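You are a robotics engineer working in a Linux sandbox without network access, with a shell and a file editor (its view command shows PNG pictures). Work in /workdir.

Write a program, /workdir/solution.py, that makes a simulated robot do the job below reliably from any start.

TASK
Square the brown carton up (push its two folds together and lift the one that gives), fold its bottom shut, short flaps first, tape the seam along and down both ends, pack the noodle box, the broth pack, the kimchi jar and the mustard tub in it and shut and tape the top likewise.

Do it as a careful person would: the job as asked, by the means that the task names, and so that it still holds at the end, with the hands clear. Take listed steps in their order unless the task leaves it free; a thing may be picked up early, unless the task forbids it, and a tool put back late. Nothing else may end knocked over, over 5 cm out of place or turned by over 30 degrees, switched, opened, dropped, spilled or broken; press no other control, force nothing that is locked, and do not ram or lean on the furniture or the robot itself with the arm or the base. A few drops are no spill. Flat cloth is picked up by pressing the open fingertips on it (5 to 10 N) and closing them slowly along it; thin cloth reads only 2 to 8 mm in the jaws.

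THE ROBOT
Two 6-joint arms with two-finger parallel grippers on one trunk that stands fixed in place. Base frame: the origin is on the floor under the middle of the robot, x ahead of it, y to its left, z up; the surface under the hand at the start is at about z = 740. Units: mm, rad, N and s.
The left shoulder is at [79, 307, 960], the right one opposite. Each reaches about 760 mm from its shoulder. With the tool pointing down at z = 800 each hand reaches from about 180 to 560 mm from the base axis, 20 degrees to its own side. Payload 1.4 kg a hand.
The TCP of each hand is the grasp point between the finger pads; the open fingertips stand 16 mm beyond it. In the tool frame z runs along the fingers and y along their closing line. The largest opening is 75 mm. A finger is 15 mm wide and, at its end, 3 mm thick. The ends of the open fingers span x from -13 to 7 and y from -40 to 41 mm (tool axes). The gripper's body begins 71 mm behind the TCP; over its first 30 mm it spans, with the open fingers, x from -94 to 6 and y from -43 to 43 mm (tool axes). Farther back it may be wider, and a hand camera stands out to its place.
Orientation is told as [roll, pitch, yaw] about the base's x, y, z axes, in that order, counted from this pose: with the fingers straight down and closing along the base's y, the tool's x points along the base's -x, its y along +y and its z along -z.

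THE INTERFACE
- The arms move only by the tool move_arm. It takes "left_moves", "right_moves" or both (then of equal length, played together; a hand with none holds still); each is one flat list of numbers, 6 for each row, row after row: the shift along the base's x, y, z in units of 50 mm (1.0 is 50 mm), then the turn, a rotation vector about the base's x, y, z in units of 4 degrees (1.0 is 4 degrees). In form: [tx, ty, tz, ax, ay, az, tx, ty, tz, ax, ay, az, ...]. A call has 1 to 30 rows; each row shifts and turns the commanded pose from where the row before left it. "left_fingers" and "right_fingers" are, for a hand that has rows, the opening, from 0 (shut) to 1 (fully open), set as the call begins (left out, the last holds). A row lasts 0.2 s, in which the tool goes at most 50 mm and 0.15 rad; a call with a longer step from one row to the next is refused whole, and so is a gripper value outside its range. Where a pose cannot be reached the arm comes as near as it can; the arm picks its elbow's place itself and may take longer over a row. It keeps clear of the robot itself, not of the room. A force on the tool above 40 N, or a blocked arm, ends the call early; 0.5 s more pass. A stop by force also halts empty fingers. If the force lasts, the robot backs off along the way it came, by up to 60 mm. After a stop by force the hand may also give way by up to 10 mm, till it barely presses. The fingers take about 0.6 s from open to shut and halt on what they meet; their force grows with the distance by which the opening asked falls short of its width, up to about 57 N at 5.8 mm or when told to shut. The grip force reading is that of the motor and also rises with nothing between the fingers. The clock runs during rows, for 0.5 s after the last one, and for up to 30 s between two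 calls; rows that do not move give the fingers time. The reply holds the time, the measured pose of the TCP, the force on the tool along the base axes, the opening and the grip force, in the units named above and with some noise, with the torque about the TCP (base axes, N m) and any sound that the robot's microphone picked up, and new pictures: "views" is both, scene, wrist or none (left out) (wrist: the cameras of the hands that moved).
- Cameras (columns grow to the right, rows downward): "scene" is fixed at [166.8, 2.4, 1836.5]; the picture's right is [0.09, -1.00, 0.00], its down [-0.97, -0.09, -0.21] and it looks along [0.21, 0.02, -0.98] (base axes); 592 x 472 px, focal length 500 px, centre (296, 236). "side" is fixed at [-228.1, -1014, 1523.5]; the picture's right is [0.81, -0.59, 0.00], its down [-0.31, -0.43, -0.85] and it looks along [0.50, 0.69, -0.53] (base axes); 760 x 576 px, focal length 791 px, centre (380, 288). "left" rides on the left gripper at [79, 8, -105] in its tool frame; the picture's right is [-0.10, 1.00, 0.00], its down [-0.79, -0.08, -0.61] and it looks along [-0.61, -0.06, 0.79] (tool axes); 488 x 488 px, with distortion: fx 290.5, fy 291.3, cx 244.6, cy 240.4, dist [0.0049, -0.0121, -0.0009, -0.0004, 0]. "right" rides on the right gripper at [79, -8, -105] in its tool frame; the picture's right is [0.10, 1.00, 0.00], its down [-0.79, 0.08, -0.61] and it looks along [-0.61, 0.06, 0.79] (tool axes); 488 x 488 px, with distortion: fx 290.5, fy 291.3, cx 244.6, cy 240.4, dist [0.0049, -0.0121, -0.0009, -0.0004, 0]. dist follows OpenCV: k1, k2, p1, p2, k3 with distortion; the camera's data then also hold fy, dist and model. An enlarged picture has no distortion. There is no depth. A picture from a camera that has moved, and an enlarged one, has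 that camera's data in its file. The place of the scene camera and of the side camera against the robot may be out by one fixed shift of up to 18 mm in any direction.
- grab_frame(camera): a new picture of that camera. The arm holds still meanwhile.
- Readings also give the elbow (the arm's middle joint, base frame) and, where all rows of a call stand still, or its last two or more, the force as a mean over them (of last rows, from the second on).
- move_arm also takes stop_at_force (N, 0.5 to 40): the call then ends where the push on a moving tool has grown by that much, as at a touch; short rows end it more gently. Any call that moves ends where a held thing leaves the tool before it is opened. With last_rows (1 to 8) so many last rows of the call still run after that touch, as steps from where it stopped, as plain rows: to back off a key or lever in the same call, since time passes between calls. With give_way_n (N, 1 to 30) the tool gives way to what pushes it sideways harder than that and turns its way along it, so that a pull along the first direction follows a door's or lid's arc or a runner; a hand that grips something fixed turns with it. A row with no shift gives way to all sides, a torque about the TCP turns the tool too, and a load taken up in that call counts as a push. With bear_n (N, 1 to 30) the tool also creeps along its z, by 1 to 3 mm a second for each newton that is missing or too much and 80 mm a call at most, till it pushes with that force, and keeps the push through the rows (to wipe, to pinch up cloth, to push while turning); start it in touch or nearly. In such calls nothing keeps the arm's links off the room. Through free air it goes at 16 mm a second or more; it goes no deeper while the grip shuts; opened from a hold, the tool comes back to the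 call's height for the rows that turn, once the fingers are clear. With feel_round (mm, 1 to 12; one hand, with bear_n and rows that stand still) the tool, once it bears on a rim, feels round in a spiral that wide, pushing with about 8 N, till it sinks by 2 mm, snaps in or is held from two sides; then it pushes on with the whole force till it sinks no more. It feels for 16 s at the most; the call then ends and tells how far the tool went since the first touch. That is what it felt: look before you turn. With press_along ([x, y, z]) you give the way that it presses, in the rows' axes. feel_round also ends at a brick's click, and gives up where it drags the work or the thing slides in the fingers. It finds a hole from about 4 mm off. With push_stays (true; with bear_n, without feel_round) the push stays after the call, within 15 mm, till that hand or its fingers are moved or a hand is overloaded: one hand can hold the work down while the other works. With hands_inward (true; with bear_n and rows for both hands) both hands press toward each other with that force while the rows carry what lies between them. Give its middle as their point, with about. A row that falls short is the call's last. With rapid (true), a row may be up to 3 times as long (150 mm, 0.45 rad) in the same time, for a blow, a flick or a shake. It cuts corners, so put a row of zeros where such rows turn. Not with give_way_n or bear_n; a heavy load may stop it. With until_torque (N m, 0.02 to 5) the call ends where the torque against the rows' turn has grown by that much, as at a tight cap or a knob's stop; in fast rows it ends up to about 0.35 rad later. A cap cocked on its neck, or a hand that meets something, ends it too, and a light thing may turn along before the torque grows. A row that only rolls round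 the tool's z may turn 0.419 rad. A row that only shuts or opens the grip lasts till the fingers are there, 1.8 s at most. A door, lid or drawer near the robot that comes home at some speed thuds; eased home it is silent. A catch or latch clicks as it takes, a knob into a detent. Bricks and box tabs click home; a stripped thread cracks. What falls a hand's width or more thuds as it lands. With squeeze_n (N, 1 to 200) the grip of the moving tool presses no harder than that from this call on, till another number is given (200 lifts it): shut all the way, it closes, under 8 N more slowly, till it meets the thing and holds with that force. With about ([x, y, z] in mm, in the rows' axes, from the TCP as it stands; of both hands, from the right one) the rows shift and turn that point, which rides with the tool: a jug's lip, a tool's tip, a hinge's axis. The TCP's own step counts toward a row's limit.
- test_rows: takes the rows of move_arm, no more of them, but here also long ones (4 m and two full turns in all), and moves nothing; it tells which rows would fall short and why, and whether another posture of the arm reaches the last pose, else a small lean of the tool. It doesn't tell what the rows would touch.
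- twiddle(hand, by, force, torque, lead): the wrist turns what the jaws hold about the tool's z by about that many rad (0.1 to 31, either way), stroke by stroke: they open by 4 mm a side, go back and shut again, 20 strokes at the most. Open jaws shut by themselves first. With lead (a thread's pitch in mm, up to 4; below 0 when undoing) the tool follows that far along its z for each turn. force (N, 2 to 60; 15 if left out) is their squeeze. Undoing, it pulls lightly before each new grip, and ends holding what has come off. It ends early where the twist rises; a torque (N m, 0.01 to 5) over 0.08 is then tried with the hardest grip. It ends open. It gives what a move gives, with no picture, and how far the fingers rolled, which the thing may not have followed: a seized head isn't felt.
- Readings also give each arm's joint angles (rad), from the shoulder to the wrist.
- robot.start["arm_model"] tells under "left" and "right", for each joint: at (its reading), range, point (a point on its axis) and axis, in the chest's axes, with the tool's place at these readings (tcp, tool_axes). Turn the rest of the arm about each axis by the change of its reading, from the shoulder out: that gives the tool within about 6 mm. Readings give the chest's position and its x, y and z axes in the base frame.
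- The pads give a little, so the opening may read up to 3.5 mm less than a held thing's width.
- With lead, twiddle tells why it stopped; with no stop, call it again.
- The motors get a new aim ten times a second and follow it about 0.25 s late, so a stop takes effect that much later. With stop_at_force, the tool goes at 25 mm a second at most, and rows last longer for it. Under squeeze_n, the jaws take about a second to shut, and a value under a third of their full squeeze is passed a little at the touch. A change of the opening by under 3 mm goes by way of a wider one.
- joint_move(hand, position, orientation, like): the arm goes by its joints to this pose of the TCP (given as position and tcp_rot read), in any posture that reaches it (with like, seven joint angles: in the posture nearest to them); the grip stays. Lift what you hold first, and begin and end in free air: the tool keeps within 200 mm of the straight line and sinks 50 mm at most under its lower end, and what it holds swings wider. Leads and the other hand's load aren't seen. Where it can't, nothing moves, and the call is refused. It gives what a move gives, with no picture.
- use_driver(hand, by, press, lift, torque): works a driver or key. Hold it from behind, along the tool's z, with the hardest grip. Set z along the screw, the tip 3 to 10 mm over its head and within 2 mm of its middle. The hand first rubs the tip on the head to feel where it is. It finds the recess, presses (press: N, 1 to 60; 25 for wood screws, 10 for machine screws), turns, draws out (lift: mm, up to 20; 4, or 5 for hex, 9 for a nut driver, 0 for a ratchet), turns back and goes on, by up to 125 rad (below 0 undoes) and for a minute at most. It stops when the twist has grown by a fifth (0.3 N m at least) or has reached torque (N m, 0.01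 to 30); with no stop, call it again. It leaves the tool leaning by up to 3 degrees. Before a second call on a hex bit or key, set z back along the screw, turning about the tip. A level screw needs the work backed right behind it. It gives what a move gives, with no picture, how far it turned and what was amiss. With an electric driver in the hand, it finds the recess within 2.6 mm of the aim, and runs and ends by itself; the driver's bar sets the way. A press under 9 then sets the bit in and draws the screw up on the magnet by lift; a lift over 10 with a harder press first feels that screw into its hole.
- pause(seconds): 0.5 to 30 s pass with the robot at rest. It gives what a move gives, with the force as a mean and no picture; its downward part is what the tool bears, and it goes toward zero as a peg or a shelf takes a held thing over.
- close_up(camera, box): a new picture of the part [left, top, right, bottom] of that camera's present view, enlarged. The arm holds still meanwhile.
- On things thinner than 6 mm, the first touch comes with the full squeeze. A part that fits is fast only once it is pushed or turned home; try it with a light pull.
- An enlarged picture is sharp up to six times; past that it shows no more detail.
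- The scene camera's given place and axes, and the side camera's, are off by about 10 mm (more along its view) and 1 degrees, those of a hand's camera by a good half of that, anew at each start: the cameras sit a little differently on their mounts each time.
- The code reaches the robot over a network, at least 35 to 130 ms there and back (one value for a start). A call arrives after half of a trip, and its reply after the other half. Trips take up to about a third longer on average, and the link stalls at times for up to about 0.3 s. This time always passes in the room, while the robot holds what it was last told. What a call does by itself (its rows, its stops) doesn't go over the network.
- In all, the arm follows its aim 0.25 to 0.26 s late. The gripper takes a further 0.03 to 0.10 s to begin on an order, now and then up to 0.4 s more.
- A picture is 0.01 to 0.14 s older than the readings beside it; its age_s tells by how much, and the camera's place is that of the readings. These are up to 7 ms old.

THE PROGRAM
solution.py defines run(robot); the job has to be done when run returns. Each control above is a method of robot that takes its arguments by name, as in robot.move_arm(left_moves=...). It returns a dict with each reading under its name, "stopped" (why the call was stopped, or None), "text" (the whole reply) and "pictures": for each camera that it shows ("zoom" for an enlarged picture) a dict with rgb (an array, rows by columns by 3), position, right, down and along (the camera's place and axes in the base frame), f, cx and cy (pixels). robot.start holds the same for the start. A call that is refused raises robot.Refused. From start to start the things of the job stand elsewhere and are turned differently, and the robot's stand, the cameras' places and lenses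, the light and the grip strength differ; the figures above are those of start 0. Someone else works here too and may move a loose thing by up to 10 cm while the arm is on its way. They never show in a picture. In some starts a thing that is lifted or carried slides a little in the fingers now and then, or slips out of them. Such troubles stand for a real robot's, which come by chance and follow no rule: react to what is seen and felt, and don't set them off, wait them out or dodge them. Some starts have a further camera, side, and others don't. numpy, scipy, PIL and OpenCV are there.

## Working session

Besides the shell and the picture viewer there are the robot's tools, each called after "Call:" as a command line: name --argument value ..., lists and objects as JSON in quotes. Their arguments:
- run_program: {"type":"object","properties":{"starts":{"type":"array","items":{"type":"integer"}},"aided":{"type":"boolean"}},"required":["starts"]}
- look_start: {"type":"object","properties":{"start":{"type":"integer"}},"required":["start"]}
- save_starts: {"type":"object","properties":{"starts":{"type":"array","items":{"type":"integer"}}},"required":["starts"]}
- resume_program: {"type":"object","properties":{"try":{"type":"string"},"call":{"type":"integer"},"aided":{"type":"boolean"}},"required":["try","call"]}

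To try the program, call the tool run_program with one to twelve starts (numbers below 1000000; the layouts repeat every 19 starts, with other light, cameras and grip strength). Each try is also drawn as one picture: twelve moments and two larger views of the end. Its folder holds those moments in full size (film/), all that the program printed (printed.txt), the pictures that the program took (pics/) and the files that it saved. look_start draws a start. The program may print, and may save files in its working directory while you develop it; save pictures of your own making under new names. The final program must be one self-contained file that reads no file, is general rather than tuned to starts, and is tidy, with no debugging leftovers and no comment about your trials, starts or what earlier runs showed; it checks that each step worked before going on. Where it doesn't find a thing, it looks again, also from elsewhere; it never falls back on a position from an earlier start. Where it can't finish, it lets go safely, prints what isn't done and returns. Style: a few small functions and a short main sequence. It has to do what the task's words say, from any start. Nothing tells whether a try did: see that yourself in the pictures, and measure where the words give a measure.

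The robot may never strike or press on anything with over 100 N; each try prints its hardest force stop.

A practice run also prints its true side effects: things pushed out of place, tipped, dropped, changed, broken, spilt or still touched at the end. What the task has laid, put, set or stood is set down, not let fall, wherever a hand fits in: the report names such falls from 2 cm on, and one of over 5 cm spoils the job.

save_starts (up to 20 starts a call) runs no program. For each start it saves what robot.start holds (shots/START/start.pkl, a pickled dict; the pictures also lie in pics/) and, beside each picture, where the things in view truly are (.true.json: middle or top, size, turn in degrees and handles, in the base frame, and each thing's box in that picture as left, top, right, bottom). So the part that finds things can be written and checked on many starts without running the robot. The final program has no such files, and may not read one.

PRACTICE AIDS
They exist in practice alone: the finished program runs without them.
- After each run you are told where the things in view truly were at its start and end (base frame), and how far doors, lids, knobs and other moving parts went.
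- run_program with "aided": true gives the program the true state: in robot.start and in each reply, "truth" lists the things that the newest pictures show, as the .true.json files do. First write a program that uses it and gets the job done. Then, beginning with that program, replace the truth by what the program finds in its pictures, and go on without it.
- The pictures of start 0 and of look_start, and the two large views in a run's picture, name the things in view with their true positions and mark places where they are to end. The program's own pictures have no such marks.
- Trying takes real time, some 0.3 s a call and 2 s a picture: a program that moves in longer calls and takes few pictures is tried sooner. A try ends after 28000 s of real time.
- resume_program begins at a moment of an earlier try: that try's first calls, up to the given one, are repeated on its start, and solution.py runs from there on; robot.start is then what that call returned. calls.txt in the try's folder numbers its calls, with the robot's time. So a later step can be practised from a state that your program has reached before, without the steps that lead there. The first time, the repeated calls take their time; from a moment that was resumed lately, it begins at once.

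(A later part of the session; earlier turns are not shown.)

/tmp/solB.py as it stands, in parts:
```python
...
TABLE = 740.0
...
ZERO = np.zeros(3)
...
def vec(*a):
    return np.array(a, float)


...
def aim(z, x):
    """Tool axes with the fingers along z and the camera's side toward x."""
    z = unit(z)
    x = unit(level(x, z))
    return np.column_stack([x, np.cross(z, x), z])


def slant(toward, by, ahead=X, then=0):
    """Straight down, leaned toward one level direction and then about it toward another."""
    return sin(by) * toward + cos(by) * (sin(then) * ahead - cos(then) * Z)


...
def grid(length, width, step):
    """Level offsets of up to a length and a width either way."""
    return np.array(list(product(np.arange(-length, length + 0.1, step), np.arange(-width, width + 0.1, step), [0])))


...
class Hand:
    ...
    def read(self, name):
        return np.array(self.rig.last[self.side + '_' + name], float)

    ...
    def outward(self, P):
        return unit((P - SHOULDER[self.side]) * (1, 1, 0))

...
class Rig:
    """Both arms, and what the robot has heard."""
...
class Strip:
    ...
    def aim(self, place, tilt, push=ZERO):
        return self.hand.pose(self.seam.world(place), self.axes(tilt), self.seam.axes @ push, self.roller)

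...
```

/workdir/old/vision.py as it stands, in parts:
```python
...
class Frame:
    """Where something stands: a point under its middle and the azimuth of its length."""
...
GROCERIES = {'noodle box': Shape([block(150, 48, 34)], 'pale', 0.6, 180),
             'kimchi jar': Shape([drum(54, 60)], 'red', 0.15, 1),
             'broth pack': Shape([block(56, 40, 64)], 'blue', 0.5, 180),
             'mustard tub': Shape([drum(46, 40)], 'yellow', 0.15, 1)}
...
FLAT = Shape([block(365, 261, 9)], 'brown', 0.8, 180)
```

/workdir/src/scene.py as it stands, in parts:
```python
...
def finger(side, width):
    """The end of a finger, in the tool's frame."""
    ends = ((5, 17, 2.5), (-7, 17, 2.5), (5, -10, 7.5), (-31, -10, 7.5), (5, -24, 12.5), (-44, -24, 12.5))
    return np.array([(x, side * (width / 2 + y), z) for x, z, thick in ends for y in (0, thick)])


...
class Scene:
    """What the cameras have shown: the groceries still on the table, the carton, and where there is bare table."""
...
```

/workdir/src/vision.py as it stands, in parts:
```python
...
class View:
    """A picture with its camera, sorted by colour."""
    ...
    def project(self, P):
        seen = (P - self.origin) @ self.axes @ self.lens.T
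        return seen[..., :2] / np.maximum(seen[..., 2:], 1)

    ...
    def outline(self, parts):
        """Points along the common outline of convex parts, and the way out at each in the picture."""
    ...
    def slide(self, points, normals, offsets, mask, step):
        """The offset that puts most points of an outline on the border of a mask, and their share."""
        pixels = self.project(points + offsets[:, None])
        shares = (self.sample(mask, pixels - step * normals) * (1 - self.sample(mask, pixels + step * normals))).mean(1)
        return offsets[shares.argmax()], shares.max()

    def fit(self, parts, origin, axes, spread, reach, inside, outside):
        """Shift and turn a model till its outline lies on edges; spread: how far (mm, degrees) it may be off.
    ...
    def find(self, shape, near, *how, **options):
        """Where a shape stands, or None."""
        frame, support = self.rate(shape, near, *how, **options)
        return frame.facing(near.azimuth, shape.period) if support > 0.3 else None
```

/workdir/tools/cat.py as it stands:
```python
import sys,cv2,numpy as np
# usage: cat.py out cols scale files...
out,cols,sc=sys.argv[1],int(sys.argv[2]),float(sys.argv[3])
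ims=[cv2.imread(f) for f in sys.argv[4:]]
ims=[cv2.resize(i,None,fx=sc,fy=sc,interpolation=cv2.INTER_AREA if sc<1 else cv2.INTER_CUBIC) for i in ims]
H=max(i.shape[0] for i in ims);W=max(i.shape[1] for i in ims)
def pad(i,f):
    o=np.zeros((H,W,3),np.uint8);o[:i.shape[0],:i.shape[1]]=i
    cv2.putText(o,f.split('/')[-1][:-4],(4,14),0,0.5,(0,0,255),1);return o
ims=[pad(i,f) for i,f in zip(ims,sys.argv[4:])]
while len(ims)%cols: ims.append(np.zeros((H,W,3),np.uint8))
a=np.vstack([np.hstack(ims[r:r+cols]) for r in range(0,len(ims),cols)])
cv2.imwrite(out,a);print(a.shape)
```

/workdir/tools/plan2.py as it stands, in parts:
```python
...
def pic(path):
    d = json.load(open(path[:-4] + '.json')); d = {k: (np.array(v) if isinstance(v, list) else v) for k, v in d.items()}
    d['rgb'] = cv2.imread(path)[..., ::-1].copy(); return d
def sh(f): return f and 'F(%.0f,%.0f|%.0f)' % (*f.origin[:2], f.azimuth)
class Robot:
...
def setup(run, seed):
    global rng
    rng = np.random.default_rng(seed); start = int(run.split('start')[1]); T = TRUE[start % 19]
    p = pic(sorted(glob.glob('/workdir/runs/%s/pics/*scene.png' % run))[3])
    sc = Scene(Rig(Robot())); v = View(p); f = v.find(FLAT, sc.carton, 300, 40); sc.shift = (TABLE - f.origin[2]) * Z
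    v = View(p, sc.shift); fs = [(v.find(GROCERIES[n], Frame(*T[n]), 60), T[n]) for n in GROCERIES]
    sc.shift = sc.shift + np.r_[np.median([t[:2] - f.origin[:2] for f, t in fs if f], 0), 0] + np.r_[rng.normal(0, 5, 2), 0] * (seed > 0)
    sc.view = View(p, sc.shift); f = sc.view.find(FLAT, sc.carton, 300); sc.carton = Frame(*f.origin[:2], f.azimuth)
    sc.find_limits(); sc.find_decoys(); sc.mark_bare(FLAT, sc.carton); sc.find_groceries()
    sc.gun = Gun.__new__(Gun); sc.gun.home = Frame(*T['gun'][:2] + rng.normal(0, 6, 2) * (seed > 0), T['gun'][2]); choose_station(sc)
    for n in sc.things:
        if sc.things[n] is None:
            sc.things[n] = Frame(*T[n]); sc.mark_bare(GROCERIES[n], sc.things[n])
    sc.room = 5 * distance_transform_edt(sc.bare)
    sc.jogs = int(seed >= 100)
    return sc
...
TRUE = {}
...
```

View /workdir/runs/091_start145/film.png

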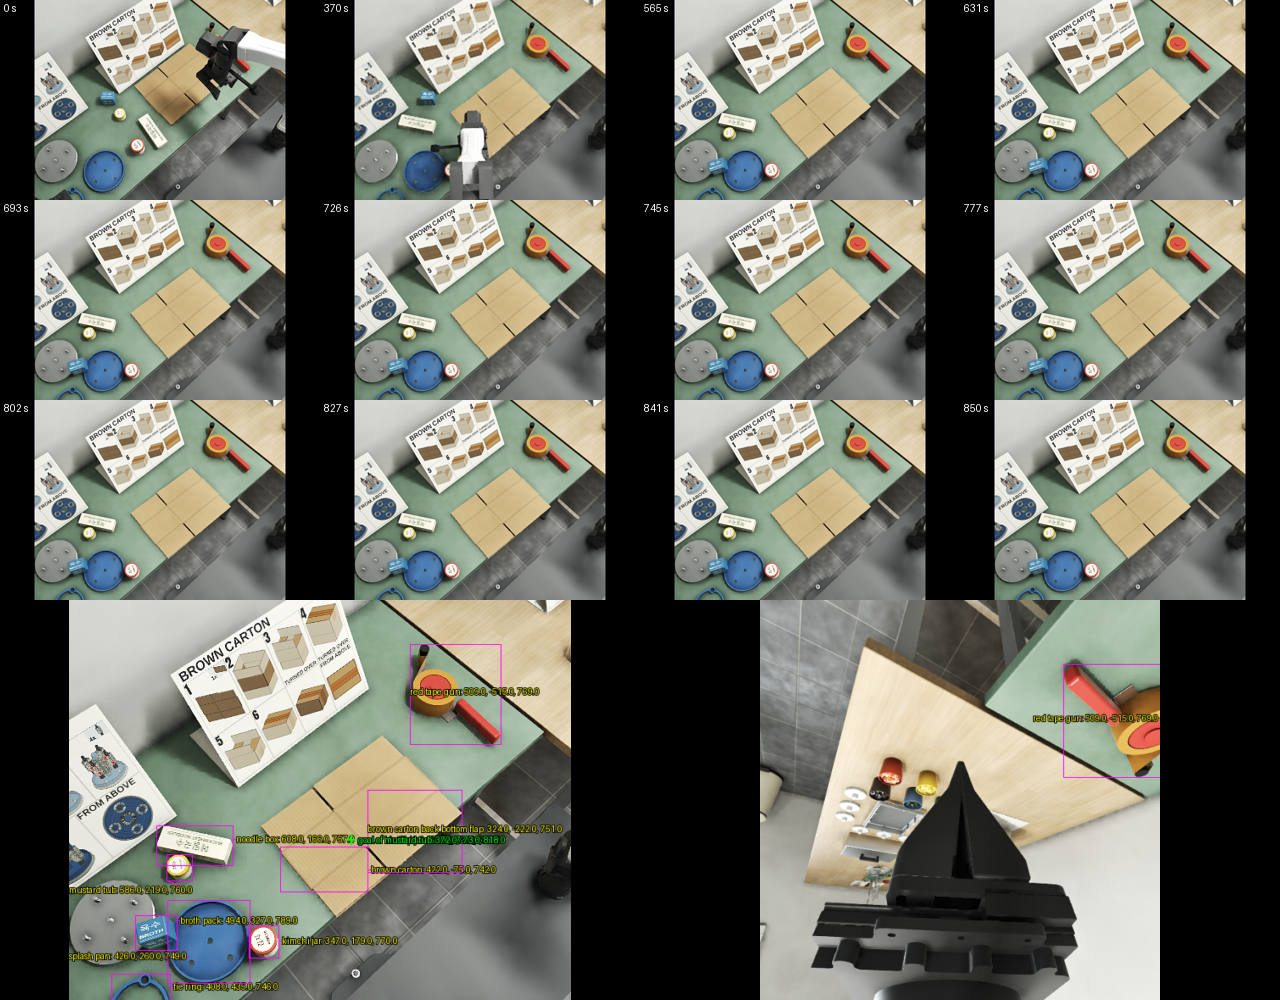

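View /workdir/view/a.png

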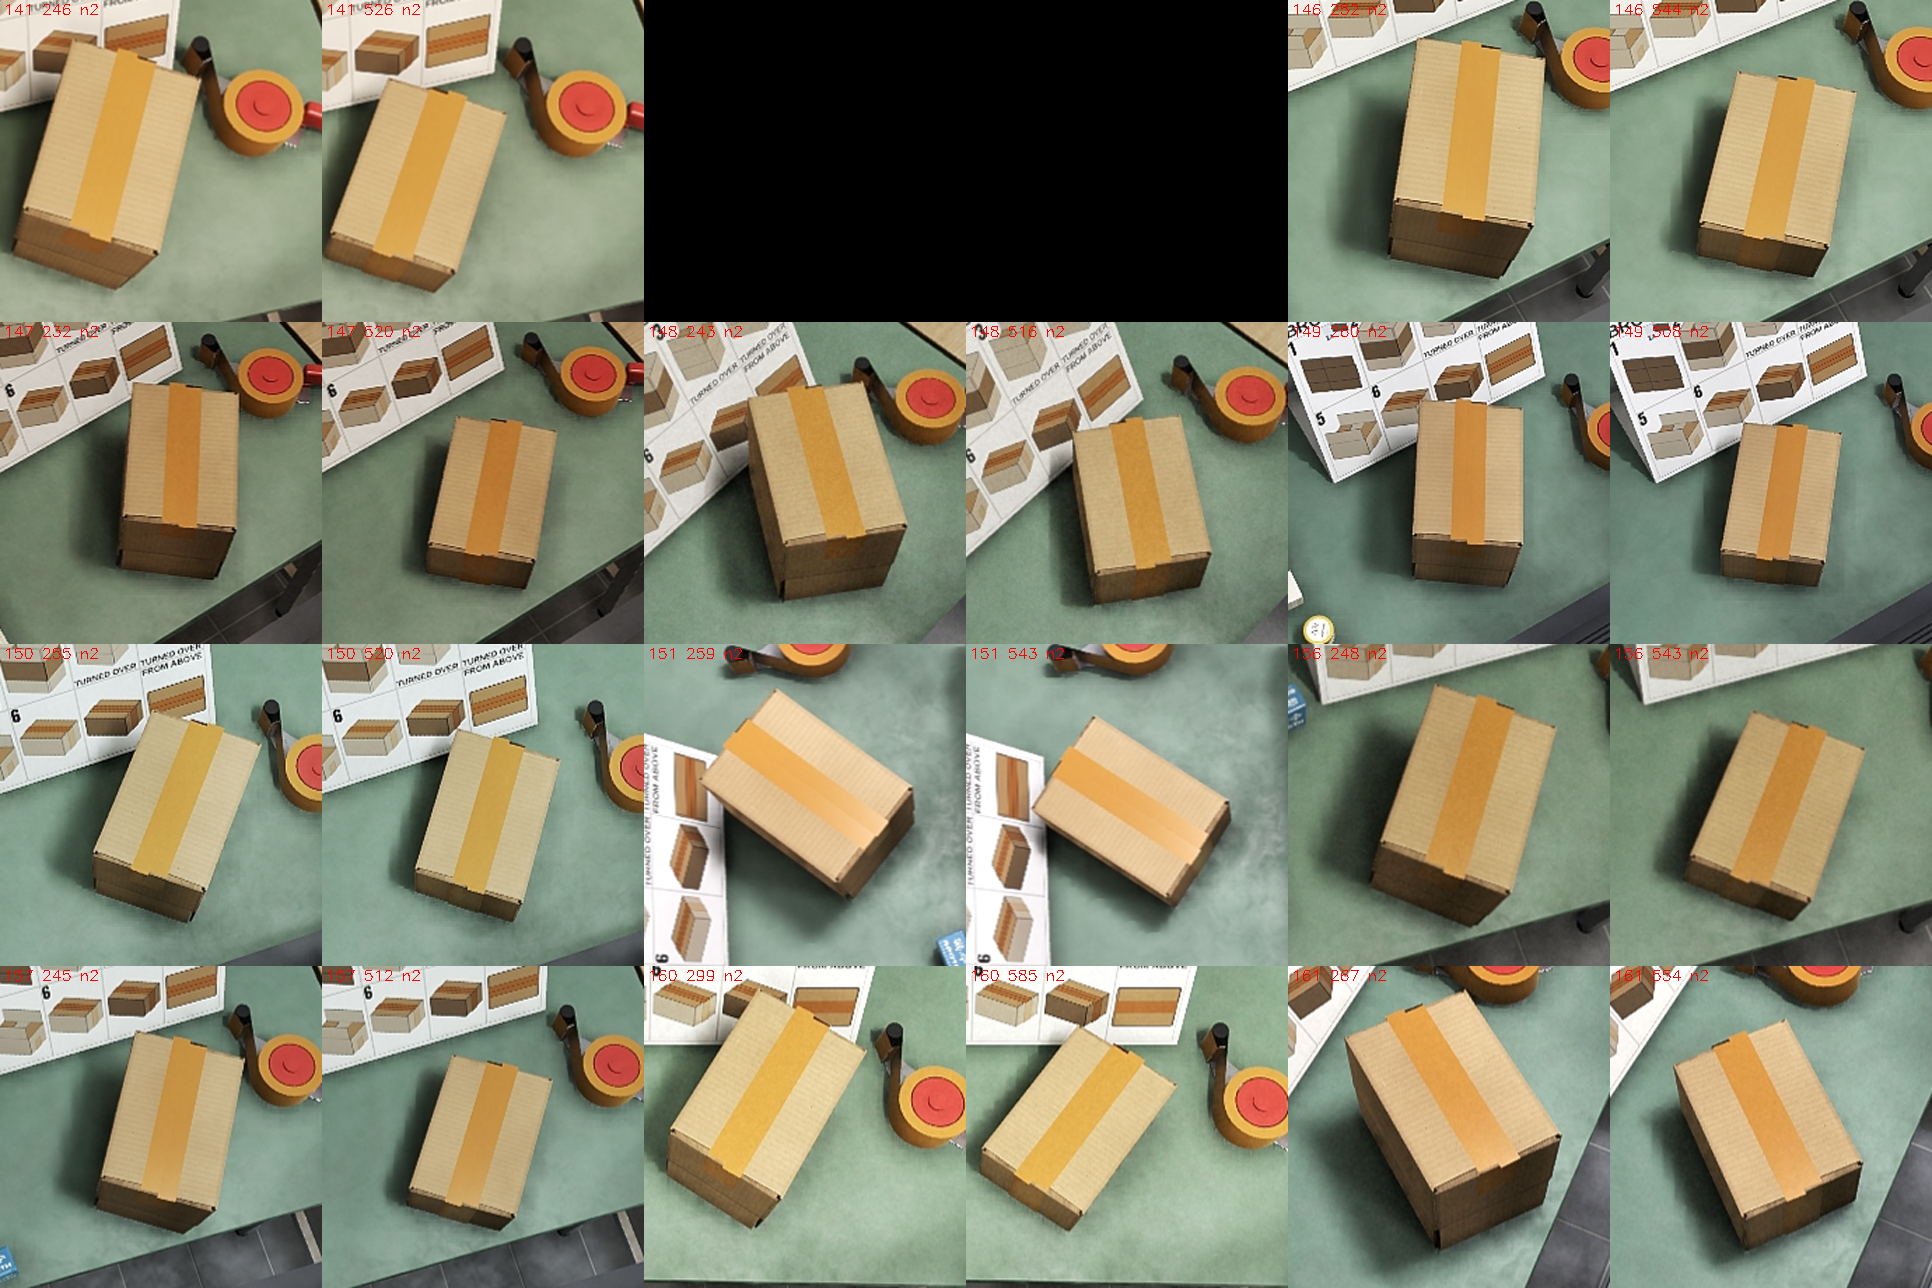

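```bash
cd /workdir; uniq -c runs/091_start145/printed.txt | wc -l; ls runs/091_start145/pics | grep png | tr '\n' ' '; echo; cut -c1-150 runs/091_start145/calls.txt | grep -n -i "stop\|left the" | head; F=$(ls runs/091_start145/pics/*scene.png | head -24); python3 tools/cat.py view/a.png 6 0.55 $F; grep -n "def persist" -A32 src/main.py; grep -n "def lay_ready" -A25 src/*.py; grep -n "def clear" -A25 src/*.py; sed -n 213,250p src/scene.py
```

```text
23
000_left.png 000_right.png 000_scene.png 000_side.png 002_scene.png 007_scene.png 023_scene.png 028_scene.png 033_scene.png 035_right.png 040_left.png 053_scene.png 056_left.png 058_left.png 074_scene.png 077_left.png 085_scene.png 089_left.png 091_left.png 106_scene.png 109_left.png 117_scene.png 119_left.png 121_left.png 134_scene.png 136_left.png 144_scene.png 146_left.png 148_left.png 161_scene.png 163_left.png 165_left.png 167_left.png 180_scene.png 188_scene.png 190_left.png 192_left.png 204_scene.png 206_left.png 210_left.png 213_left.png 225_scene.png 227_left.png 229_left.png 231_left.png 242_scene.png 244_scene.png 246_scene.png 248_scene.png 250_scene.png 252_scene.png 254_scene.png 256_scene.png 258_scene.png 260_scene.png 262_left.png 269_scene.png 271_left.png 273_left.png 285_scene.png 287_scene.png 289_scene.png 291_scene.png 293_scene.png 295_scene.png 297_scene.png 299_scene.png 301_scene.png 303_scene.png 305_scene.png 307_scene.png 309_scene.png 311_scene.png 313_scene.png 315_scene.png 317_scene.png 319_scene.png 321_scene.png 323_scene.png 325_scene.png 327_scene.png 329_scene.png 331_scene.png 333_scene.png 335_scene.png 337_scene.png 339_scene.png 341_scene.png 343_scene.png 345_scene.png 347_scene.png 349_scene.png 351_scene.png 353_scene.png 355_scene.png 357_scene.png 359_scene.png 361_scene.png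 363_scene.png 365_scene.png 367_scene.png 369_scene.png 371_scene.png 373_scene.png 375_scene.png 377_scene.png 379_scene.png 381_scene.png 383_scene.png 385_scene.png 387_scene.png 389_scene.png 391_scene.png 393_scene.png 395_scene.png 397_scene.png 399_scene.png 401_scene.png 403_scene.png 405_scene.png 407_scene.png 409_scene.png 411_scene.png 
(1040, 1956, 3)
45:def persist(scene, step, *args):
46-    """Do a step that checks itself; if it fails, look again and repeat it."""
47-    for _ in range(TRIES):
48-        if attempt(scene, step, *args):
49-            return
50-        if scene.station:
51-            scene.find_carton()
52-    raise Failed('it failed %d times' % TRIES)
53-
54-
55-def change(scene, after, step, *args):
56-    """Do a step till the carton is seen in the state that it should leave it in."""
57-    before = scene.state
58-    for _ in range(TRIES):
59-        scene.find_carton(*((after, before) if attempt(scene, step, *args) else (before, after)))
60-        if scene.state is after:
61-            return
62-    raise Failed('the carton stayed as it was')
63-
64-
65-def survey(scene):
66-    """Place the scene camera, and find the carton, the groceries, the table's limits and the tape gun."""
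67-    scene.place_camera()
68-    flat = scene.find_flat()
69-    scene.carton = Frame(*flat.origin[:2], flat.azimuth)
70-    scene.find_limits()
71-    scene.find_decoys()
72-    scene.mark_bare(FLAT, scene.carton)
73-    scene.find_groceries()
74-    scene.gun = Gun(scene)
75-    choose_station(scene)
76-
77-
src/carton.py:36:def lay_ready(scene):
src/carton.py-37-    """Make room round the flat carton and lay it straight before the station."""
src/carton.py-38-    x, y, _ = scene.station.origin
src/carton.py-39-    goal = Frame(x, max(scene.carton.origin[1], y - 105, scene.gun.home.world(Gun.ROLL)[1] + 322), 90)
src/carton.py-40-    for _ in range(4):
src/carton.py-41-        flat = scene.carton
src/carton.py-42-        left, near, _ = goal.local(flat.origin)
src/carton.py-43-        ready = -14 < left < 28 and abs(near) < 24 and abs(flat.azimuth - 90) < 6
src/carton.py-44-        end = flat if ready else goal
src/carton.py-45-        fold = end.moved(FLAT.size[0] / 2)
src/carton.py-46-        swept = [Zone(flat.toward(end, k / 3), *FLAT.size[:2], margin=15) for k in range(4)]
src/carton.py-47-        opened = [Zone(fold.moved(b=-25), 150, 190), Zone(fold.moved(-sidestep(scene, end)), 210, 290)]
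src/carton.py-48-        clear(scene, swept + opened + [turning_zone(scene)], within=0 if ready else 8)
src/carton.py-49-        if ready:
src/carton.py-50-            return scene.carton
src/carton.py-51-        drag(scene, goal.moved(4))
src/carton.py-52-        scene.find_carton()
src/carton.py-53-    raise Failed('the flat carton would not slide into place')
src/carton.py-54-
src/carton.py-55-
src/carton.py-56-def sidestep(scene, flat):
src/carton.py-57-    """How far the carton is pulled to the right while it opens."""
src/carton.py-58-    return np.clip(flat.origin[1] + SHORT / 2 - scene.station.origin[1], 0, 90)
src/carton.py-59-
src/carton.py-60-
src/carton.py-61-def opening(hand, fold, R, side, deg, squeeze, down=0, ahead=0):
src/goods.py:229:def clear(scene, zones, keep=(), within=0):
src/goods.py-230-    """Move the groceries that stand in or close to these zones, if possible to where they stay out of the way."""
src/goods.py-231-    def gap(name, place, zones):
src/goods.py-232-        return min(zone.gap(place.world(FOOTPRINTS[name])) for zone in zones)
src/goods.py-233-
src/goods.py-234-    def drawback(place):
src/goods.py-235-        if gap(name, place, zones + [turning_zone(scene)]) < 10:
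src/goods.py-236-            return np.inf
src/goods.py-237-        return 4 * (gap(name, place, [handover_zone(scene)]) < 10)
src/goods.py-238-
src/goods.py-239-    for name in sorted(scene.things, key=lambda name: -locate(scene, name).origin[1]):
src/goods.py-240-        if name not in keep and gap(name, scene.things[name], zones) <= within:
src/goods.py-241-            make_room(scene, name, drawback, [zones + [around(scene, name, margin)] for margin in (45, 90)], keep)
src/goods.py-242-            persist(scene, move_aside, name, drawback)
src/goods.py-243-
src/goods.py-244-
src/goods.py-245-def around(scene, name, margin):
src/goods.py-246-    return Zone(locate(scene, name), *GROCERIES[name].size[:2], margin=margin)
src/goods.py-247-
src/goods.py-248-
src/goods.py-249-def turning_zone(scene):
src/goods.py-250-    return Zone(scene.station, 0, 0, margin=165)
src/goods.py-251-
src/goods.py-252-
src/goods.py-253-def handover_zone(scene, margin=0):
src/goods.py-254-    return Zone(scene.station.moved(205, 50), 90, 170, margin=margin)
        raise Failed('the flat carton is not in sight')

    def place_camera(self):
        """Correct the scene camera's height by the flat carton's size, and its place by the fingertips."""
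        flat = self.find_flat(depth=40)
        self.shift = self.shift + (TABLE - flat.origin[2]) * Z

        def profile(hand, height):
            P = vec(max(flat.origin[0], 380), flat.origin[1] + 25 + 75 * hand.sign, height)
            out = hand.outward(P)
            return hand.pose(P, aim(slant(out, 68), hand.sign * np.cross(Z, out)))

        self.rig.gather(profile, [940], 0, 0)
        self.rig.both(profile, [860])
        view = View(self.rig.picture('scene'), self.shift)
        poses = [(hand.where(TCP), hand.axes) for hand in self.rig.hands]
        self.rig.both(profile, [940])
        self.shift = self.shift - fingertip_offset(view, poses) - DROOP

    def find_decoys(self):
        """Note what else than the flat carton looks brown."""
        brown = np.maximum(self.view.masks['brown'], self.view.masks['tape'])
        corners = self.view.project(self.carton.world(block(*FLAT.size + (20, 20, 0))))
        cv2.fillConvexPoly(brown, cv2.convexHull(corners.astype(np.int32)), 0)
        self.decoys = cv2.dilate(trimmed(brown, 2), np.ones((5, 5))) > 0

    def find_limits(self):
        """Find the foot of the leaflet behind the flat carton, and the table's near edge."""
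        x, y, _ = self.carton.origin
        pixels, xs, ys = self.view.project(MAP), MAP[:, 0, 0], MAP[0, :, 1]
        table = self.view.sample('table', pixels)
        ended = (uniform_filter1d(table + self.view.sample('brown', pixels), 3, axis=0) < 0.3) & (xs > x + 100)[:, None]
        right, left = (np.median(xs[ended.argmax(0)][abs(ys - y - side) < 60]) - 5 for side in (-100, 50))
        self.leaflet = Frame((left + right) / 2, y - 25, np.clip(azimuth_of((150, right - left)), -9, 9))
        beside = (table > 0.5) & (abs(ys - y) < 400)
        self.edge = self.leaflet.moved(np.percentile(self.leaflet.local(MAP[beside])[:, 0], 0.5))
```

View /workdir/view/a.png

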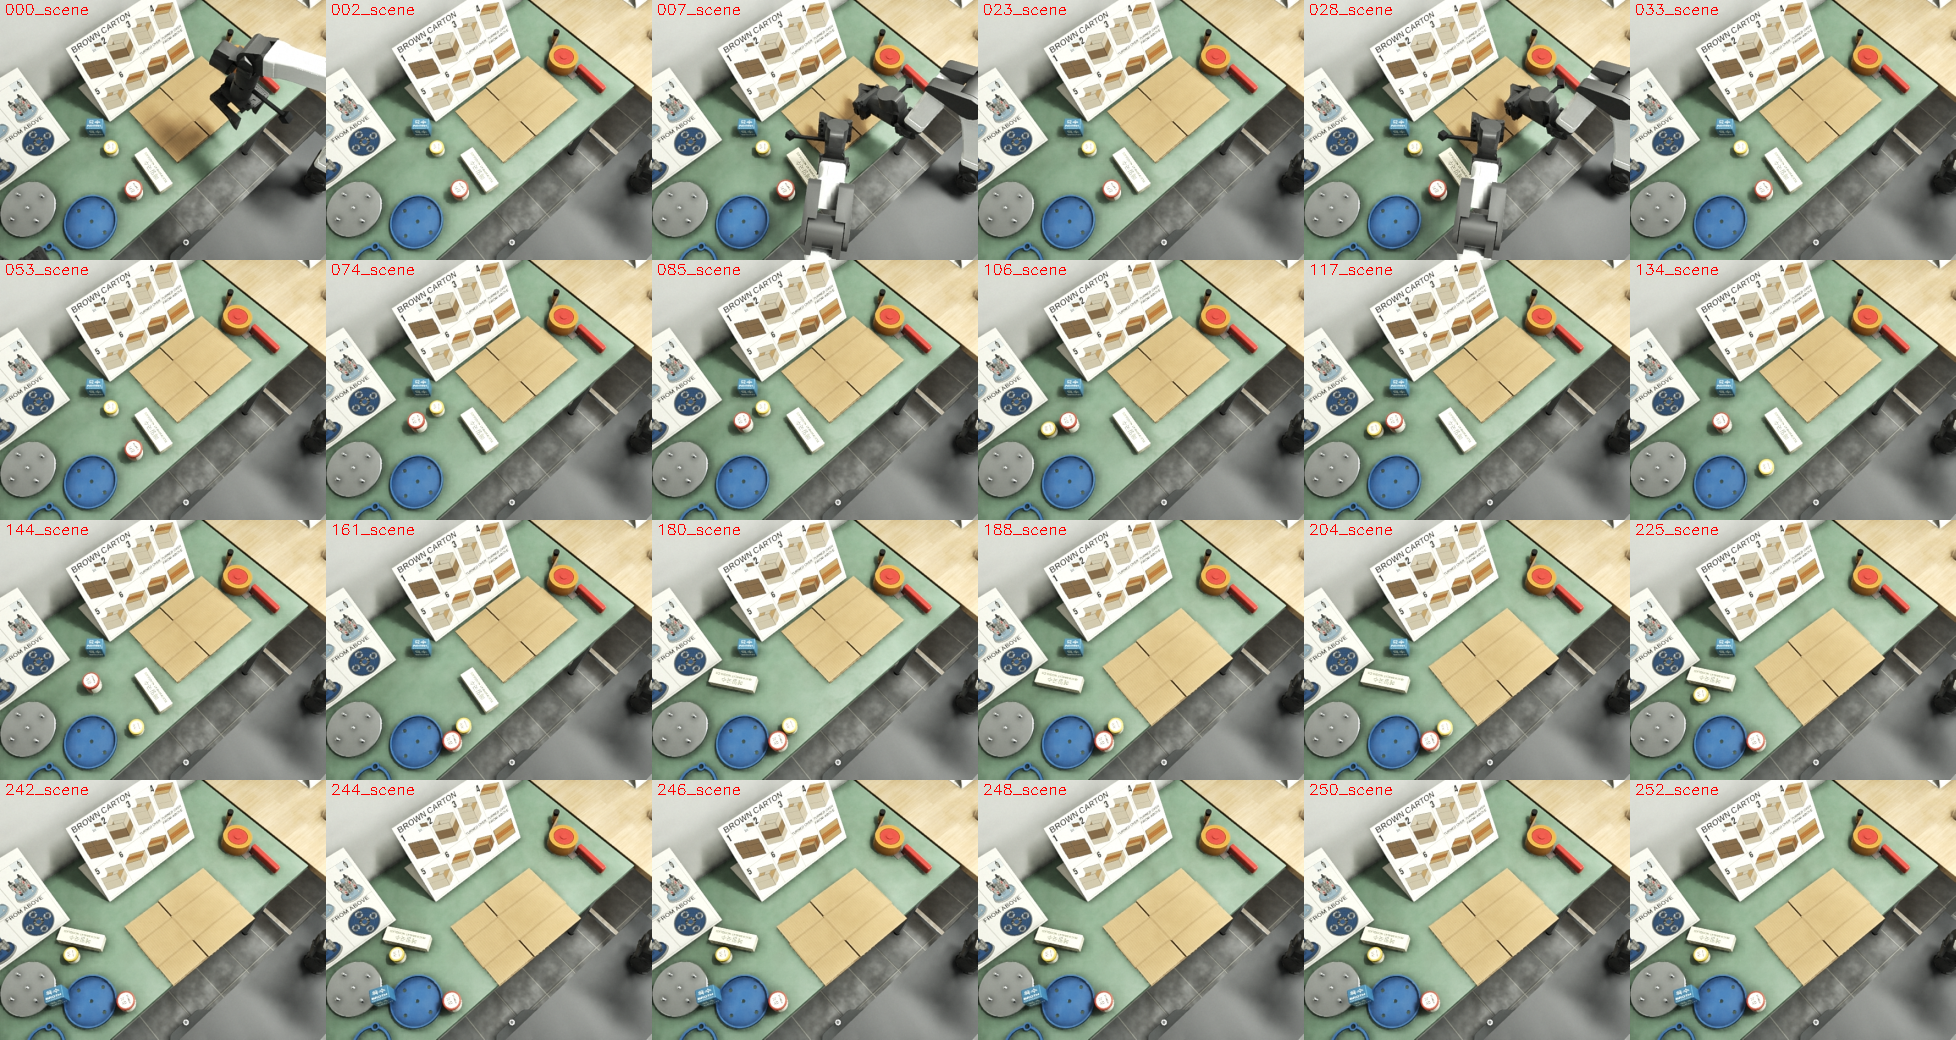

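```bash
cd /workdir; grep -n "def fingertip_offset" -A32 src/*.py; sed -n 1,12p runs/091_start145/calls.txt | cut -c1-260; sed -n 26,30p runs/091_start145/calls.txt | cut -c1-260; cat runs/091_start145/pics/007_scene.json | head -c 700; echo; grep -n "def attempt" -A22 src/main.py; grep -n "def run" -A30 src/main.py; ls tools; python3 - <<'EOF'
import cv2, numpy as np
a=[cv2.resize(cv2.imread('/workdir/runs/091_start145/pics/%s_scene.png'%n)[110:290,250:470],None,fx=4,fy=4,interpolation=cv2.INTER_CUBIC) for n in ('007','028')]
cv2.imwrite('/workdir/view/a.png',np.hstack(a))
EOF
```

```text
src/dev.py:209:def fingertip_offset(view, poses):
src/dev.py-210-    d = _offset(view, poses); tips = np.vstack([finger(-1, 0), finger(1, 0)])
src/dev.py-211-    fits = [view.fit([tips], p + d, R, vec(15, 15, 0.01, 0.01, 0.01, 3), 12, 'grey', 'not grey') for p, R in poses]
src/dev.py-212-    log('tips', *[show(f[0] - p) + '%.2f' % f[2] for f, (p, R) in zip(fits, poses)])
src/dev.py-213-    keep('tips', view, [(Shape([p + d + tips @ R.T], 1, '', 1), Frame(0, 0, 0, 0)) for p, R in poses])
src/dev.py-214-    return d
--
src/scene.py:55:def fingertip_offset(view, poses):
src/scene.py-56-    """How far from these poses of the shut hands a picture shows their fingertips."""
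src/scene.py-57-    tips = np.vstack([finger(-1, 0), finger(1, 0)])
src/scene.py-58-    rough, _ = view.slide(*view.outline([p + tips @ R.T for p, R in poses]), grid(66, 66, 3), 'grey', 2)
src/scene.py-59-    fits = [view.fit([tips], p + rough, R, vec(15, 15, 0.01, 0.01, 0.01, 3), 12, 'grey', 'not grey') for p, R in poses]
src/scene.py-60-    offsets = [seen - p for (seen, _, support), (p, _) in zip(fits, poses) if support > 0.4]
src/scene.py-61-    check(offsets, 'the fingertips are not in sight')
src/scene.py-62-    return np.mean(offsets, 0)
src/scene.py-63-
src/scene.py-64-
src/scene.py-65-class Scene:
src/scene.py-66-    """What the cameras have shown: the groceries still on the table, the carton, and where there is bare table."""
src/scene.py-67-
src/scene.py-68-    def __init__(self, rig):
src/scene.py-69-        self.rig, self.shift, self.view = rig, ZERO, None
src/scene.py-70-        self.things, self.sightings, self.fallen, self.errors = dict.fromkeys(GROCERIES), {}, {}, {}
src/scene.py-71-        self.fetches, self.regrips, self.handovers = Counter(), Counter(), defaultdict(list)
src/scene.py-72-        self.carton, self.state, self.shape = Frame(400, -200, 90), [FLAT], FLAT
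src/scene.py-73-        self.bare = np.zeros(MAP.shape[:2], bool)
src/scene.py-74-        self.leaflet = self.edge = self.station = self.decoys = self.room = self.gun = None
src/scene.py-75-
src/scene.py-76-    def look(self):
src/scene.py-77-        """A new picture from the scene camera, with the arms out of the way."""
src/scene.py-78-        self.rig.park()
src/scene.py-79-        self.view = View(self.rig.picture('scene'), self.shift)
src/scene.py-80-        if self.decoys is not None:
src/scene.py-81-            self.view.ignore(self.decoys)
src/scene.py-82-
src/scene.py-83-    def look_from(self, hand):
src/scene.py-84-        """A new picture of the carton's place from a hand's camera, held high."""
src/scene.py-85-        out = hand.outward(self.carton.origin)
src/scene.py-86-        P = SHOULDER[hand.side] + 250 * out + 100 * Z
src/scene.py-87-        hand.go(*hand.swing(hand.pose(P, aim(self.carton.origin - 60 * out - P, -out))), jaws=OPENING)
1 3.6 s move_arm
2 3.7 s grab_frame
3 10.5 s move_arm
4 11.5 s move_arm
5 12.5 s move_arm
6 12.6 s grab_frame
7 13.6 s move_arm
8 15.2 s pause
9 15.9 s move_arm
10 17.7 s move_arm
11 18.9 s move_arm
12 19.6 s move_arm
26 48.8 s move_arm
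27 48.9 s grab_frame
28 52.3 s move_arm
29 52.4 s grab_frame
30 53.9 s move_arm
{"position": [139.8, 201.1, 1779.4], "right": [-0.6551, -0.7555, 0.0], "down": [-0.6861, 0.5948, -0.4189], "along": [0.3165, -0.2744, -0.908], "f": 591.2, "cx": 296.0, "cy": 236.0, "age_s": 0.046}
37:def attempt(scene, step, *args):
38-    """Do a step; after a mishap, back off and give False."""
39-    if worked(scene, step, *args):
40-        return True
41-    check(any(worked(scene, back_off) for _ in range(4)), 'the hands could not back off')
42-    return False
43-
44-
45-def persist(scene, step, *args):
46-    """Do a step that checks itself; if it fails, look again and repeat it."""
47-    for _ in range(TRIES):
48-        if attempt(scene, step, *args):
49-            return
50-        if scene.station:
51-            scene.find_carton()
52-    raise Failed('it failed %d times' % TRIES)
53-
54-
55-def change(scene, after, step, *args):
56-    """Do a step till the carton is seen in the state that it should leave it in."""
57-    before = scene.state
58-    for _ in range(TRIES):
59-        scene.find_carton(*((after, before) if attempt(scene, step, *args) else (before, after)))
92:def run(robot):
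93-    scene = Scene(Rig(robot))
94-    for k, (_, driver, *step) in enumerate(JOB):
95-        try:
96-            driver(scene, *step)
97-        except (Failed, robot.Refused) as mishap:
98-            print('Stopped, as %s. Not done: %s.' % (mishap, ', '.join(words for words, *_ in JOB[k:])))
99-            worked(scene, back_off)
100-            return
boxcrop.py
boxset.py
camerr.py
cat.py
chk.py
coll.py
dry.py
ends.py
flaptest.py
last_end.py
lay.py
layouts.py
lineup.py
m.py
names.py
off.py
packkin.py
picof.py
pinchkin.py
plan.py
plan2.py
plat.py
rect.py
rips.py
rollkin.py
rollkin2.py
showdata.py
stiff.py
t.py
tapekin.py
tapekin2.py
tapekin3.py
tapekin4.py
tapekin5.py
tapekin6.py
tapes.py
top.py
tops.py
v1.py
v2.py
v3.py
vlib.py
wrist.py
wristpic.py
```

View /workdir/view/a.png

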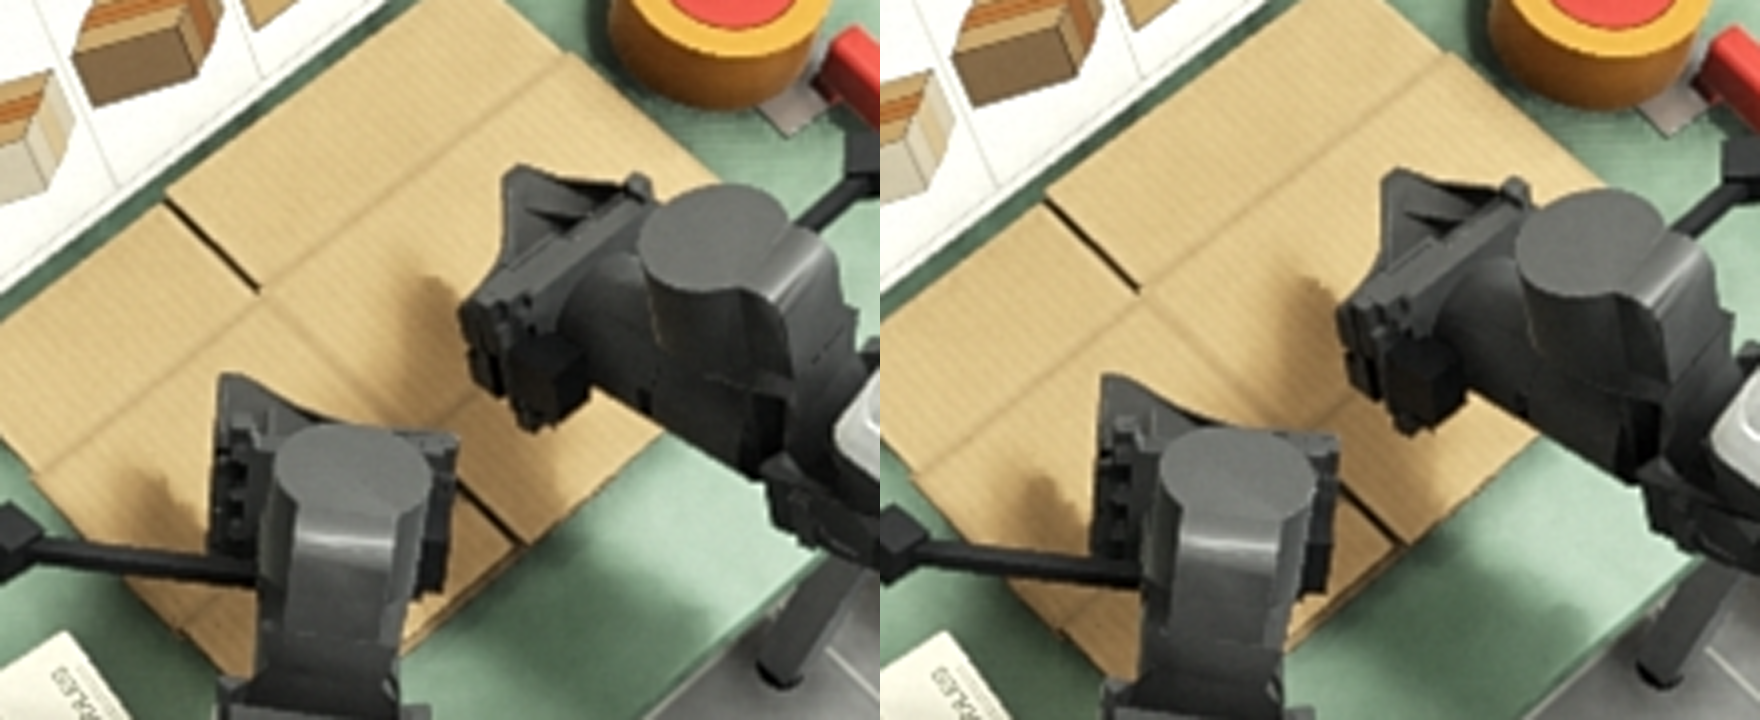

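```bash
cd /workdir; grep -n "def slide" -A22 src/vision.py; grep -n "'grey'" src/vision.py; grep -n "def outline" -A20 src/vision.py; grep -n "^DROOP" src/*.py; cat > /tmp/t11.py <<'EOF'
import sys
runs=sys.argv[1:]; sys.argv=['x']; __name__='no'
exec(open('/workdir/tools/plan2.py').read())
def prep(run):
    P=sorted(glob.glob('/workdir/runs/%s/pics/*scene.png'%run)); T=TRUE[int(run.split('start')[1])%19]
    sc=Scene(Rig(Robot())); p=pic(P[1]); flat=View(p).find(FLAT,sc.carton,300,40); shift=(TABLE-flat.origin[2])*Z
    v=View(p,shift); fs=[(v.find(GROCERIES[n],Frame(*T[n]),80),T[n]) for n in GROCERIES]
    true=np.median([f.origin[:2]-t[:2] for f,t in fs if f],0)
    poses=[]
    for hand in sc.rig.hands:
        Q=vec(max(flat.origin[0],380),flat.origin[1]+25+75*hand.sign,860); out=hand.outward(Q)
        poses.append((Q,aim(slant(out,68),hand.sign*np.cross(Z,out))))
    return P,shift,true,poses,flat
if runs:
  for run in runs:
    P,shift,true,poses,flat=prep(run); print(run,shift,true,sh(flat),flat.origin); tiles=[]
    for q in (P[2],P[4]):
        d=pic(q); view=View(d,shift); tips=np.vstack([finger(-1,0),finger(1,0)])
        rough,s=view.slide(*view.outline([p+tips@R.T for p,R in poses]),grid(66,66,3),'grey',2)
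        fits=[view.fit([tips],p+rough,R,vec(15,15,0.01,0.01,0.01,3),12,'grey','not grey') for p,R in poses]
        print(rough,s,[((f[0]-p).round(),round(f[2],2)) for f,(p,_) in zip(fits,poses)])
        im=cv2.resize(d['rgb'][...,::-1],None,fx=4,fy=4); m=cv2.resize((view.masks['grey']*255).astype(np.uint8),None,fx=4,fy=4)
        for off,c in ((ZERO,(255,0,0)),(rough,(0,0,255))):
            for u in view.project(view.outline([p+off+tips@R.T for p,R in poses])[0]): cv2.circle(im,tuple((u*4+1.5).astype(int).tolist()),1,c,-1)
        tiles.append(np.hstack([im[440:1160,1000:1880],np.dstack([m]*3)[440:1160,1000:1880]]))
    cv2.imwrite('view/a.png',tiles[0])
EOF
python3 /tmp/t11.py 091_start145
```

```text
97:    def slide(self, points, normals, offsets, mask, step):
98-        """The offset that puts most points of an outline on the border of a mask, and their share."""
99-        pixels = self.project(points + offsets[:, None])
100-        shares = (self.sample(mask, pixels - step * normals) * (1 - self.sample(mask, pixels + step * normals))).mean(1)
101-        return offsets[shares.argmax()], shares.max()
102-
103-    def fit(self, parts, origin, axes, spread, reach, inside, outside):
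104-        """Shift and turn a model till its outline lies on edges; spread: how far (mm, degrees) it may be off.
105-        Gives its origin, its axes and the share of its outline that was found."""
106-        def posed(points, x):
107-            return origin + x[:3] + (points - origin) @ Rotation.from_rotvec(x[3:] * RAD).as_matrix().T
108-
109-        parts, x = [origin + part @ axes.T for part in parts], np.zeros(6)
110-        pixel = norm(origin - self.origin) / self.lens[0, 0]
111-        for share in (1, 1, 0.6, 0.4, 0.25, 0.15, 0.1):
112-            points, normals = self.outline([posed(part, x) for part in parts])
113-            pixels = self.project(points)
114-            width = max(3.0, round(share * reach / pixel))
115-            gaps, found = self.edges(pixels, normals, width, inside, outside)
116-            points = origin + (points - origin - x[:3]) @ Rotation.from_rotvec(x[3:] * RAD).as_matrix()
117-            shifts = [self.project(posed(points, x + d)) - pixels for d in np.eye(6)]
118-            slopes = np.column_stack([(shift * normals).sum(1) for shift in shifts])
119-            step, prior = np.zeros(6), np.diag(30 / np.square(spread))
48:        masks = {'table': table, 'dark': dark, 'light': ~dark, 'thing': ~table & ~dark, 'grey': grey, 'not grey': ~grey,
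63:    def outline(self, parts):
64-        """Points along the common outline of convex parts, and the way out at each in the picture."""
65-        points, normals, hulls = [], [], []
66-        for part in parts:
67-            pixels = self.project(part).astype(np.float32)
68-            hull = cv2.convexHull(pixels, returnPoints=False).ravel()
69-            hulls.append(pixels[hull])
70-            for i, j in zip(hull, np.roll(hull, -1)):
71-                step = pixels[j] - pixels[i]
72-                count = int(np.clip(norm(step) / 3, 1, 60))
73-                points += [part[i] + (part[j] - part[i]) * (k + 0.5) / count for k in range(count)]
74-                normals += [unit((step[1], -step[0]))] * count
75-        points, normals = np.array(points), np.array(normals)
76-        outer = [all(cv2.pointPolygonTest(hull, tuple(pixel), False) < 0 for hull in hulls)
77-                 for pixel in self.project(points) + 3 * normals]
78-        return points[outer], normals[outer]
79-
80-    def ignore(self, decoys):
81-        """Leave out what is brown without the carton; count glare on card, and all that card encloses, as carton."""
82-        card = np.maximum(self.masks['brown'], self.masks['tape']) * ~decoys
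83-        glare = bridged(trimmed(card, 15), 35) * (1 - self.masks['table']) * self.masks['light']
src/scene.py:50:DROOP = vec(9, -8, 0)  # how far the tips of level hands hang back from their readings
091_start145 [-0.         -0.         -4.00353844] [-15.38735887   0.85526329] F(507,-249|91) [ 507.2954321  -248.54482935  744.00353844]
[-24.  27.   0.] 0.28727838 [(array([-27.,  28.,  -0.]), np.float64(0.59)), (array([-24.,  27.,   0.]), np.float64(0.0))]
[-27.  27.   0.] 0.29589844 [(array([-29.,  27.,  -0.]), np.float64(0.59)), (array([-28.,  26.,   0.]), np.float64(0.0))]
```

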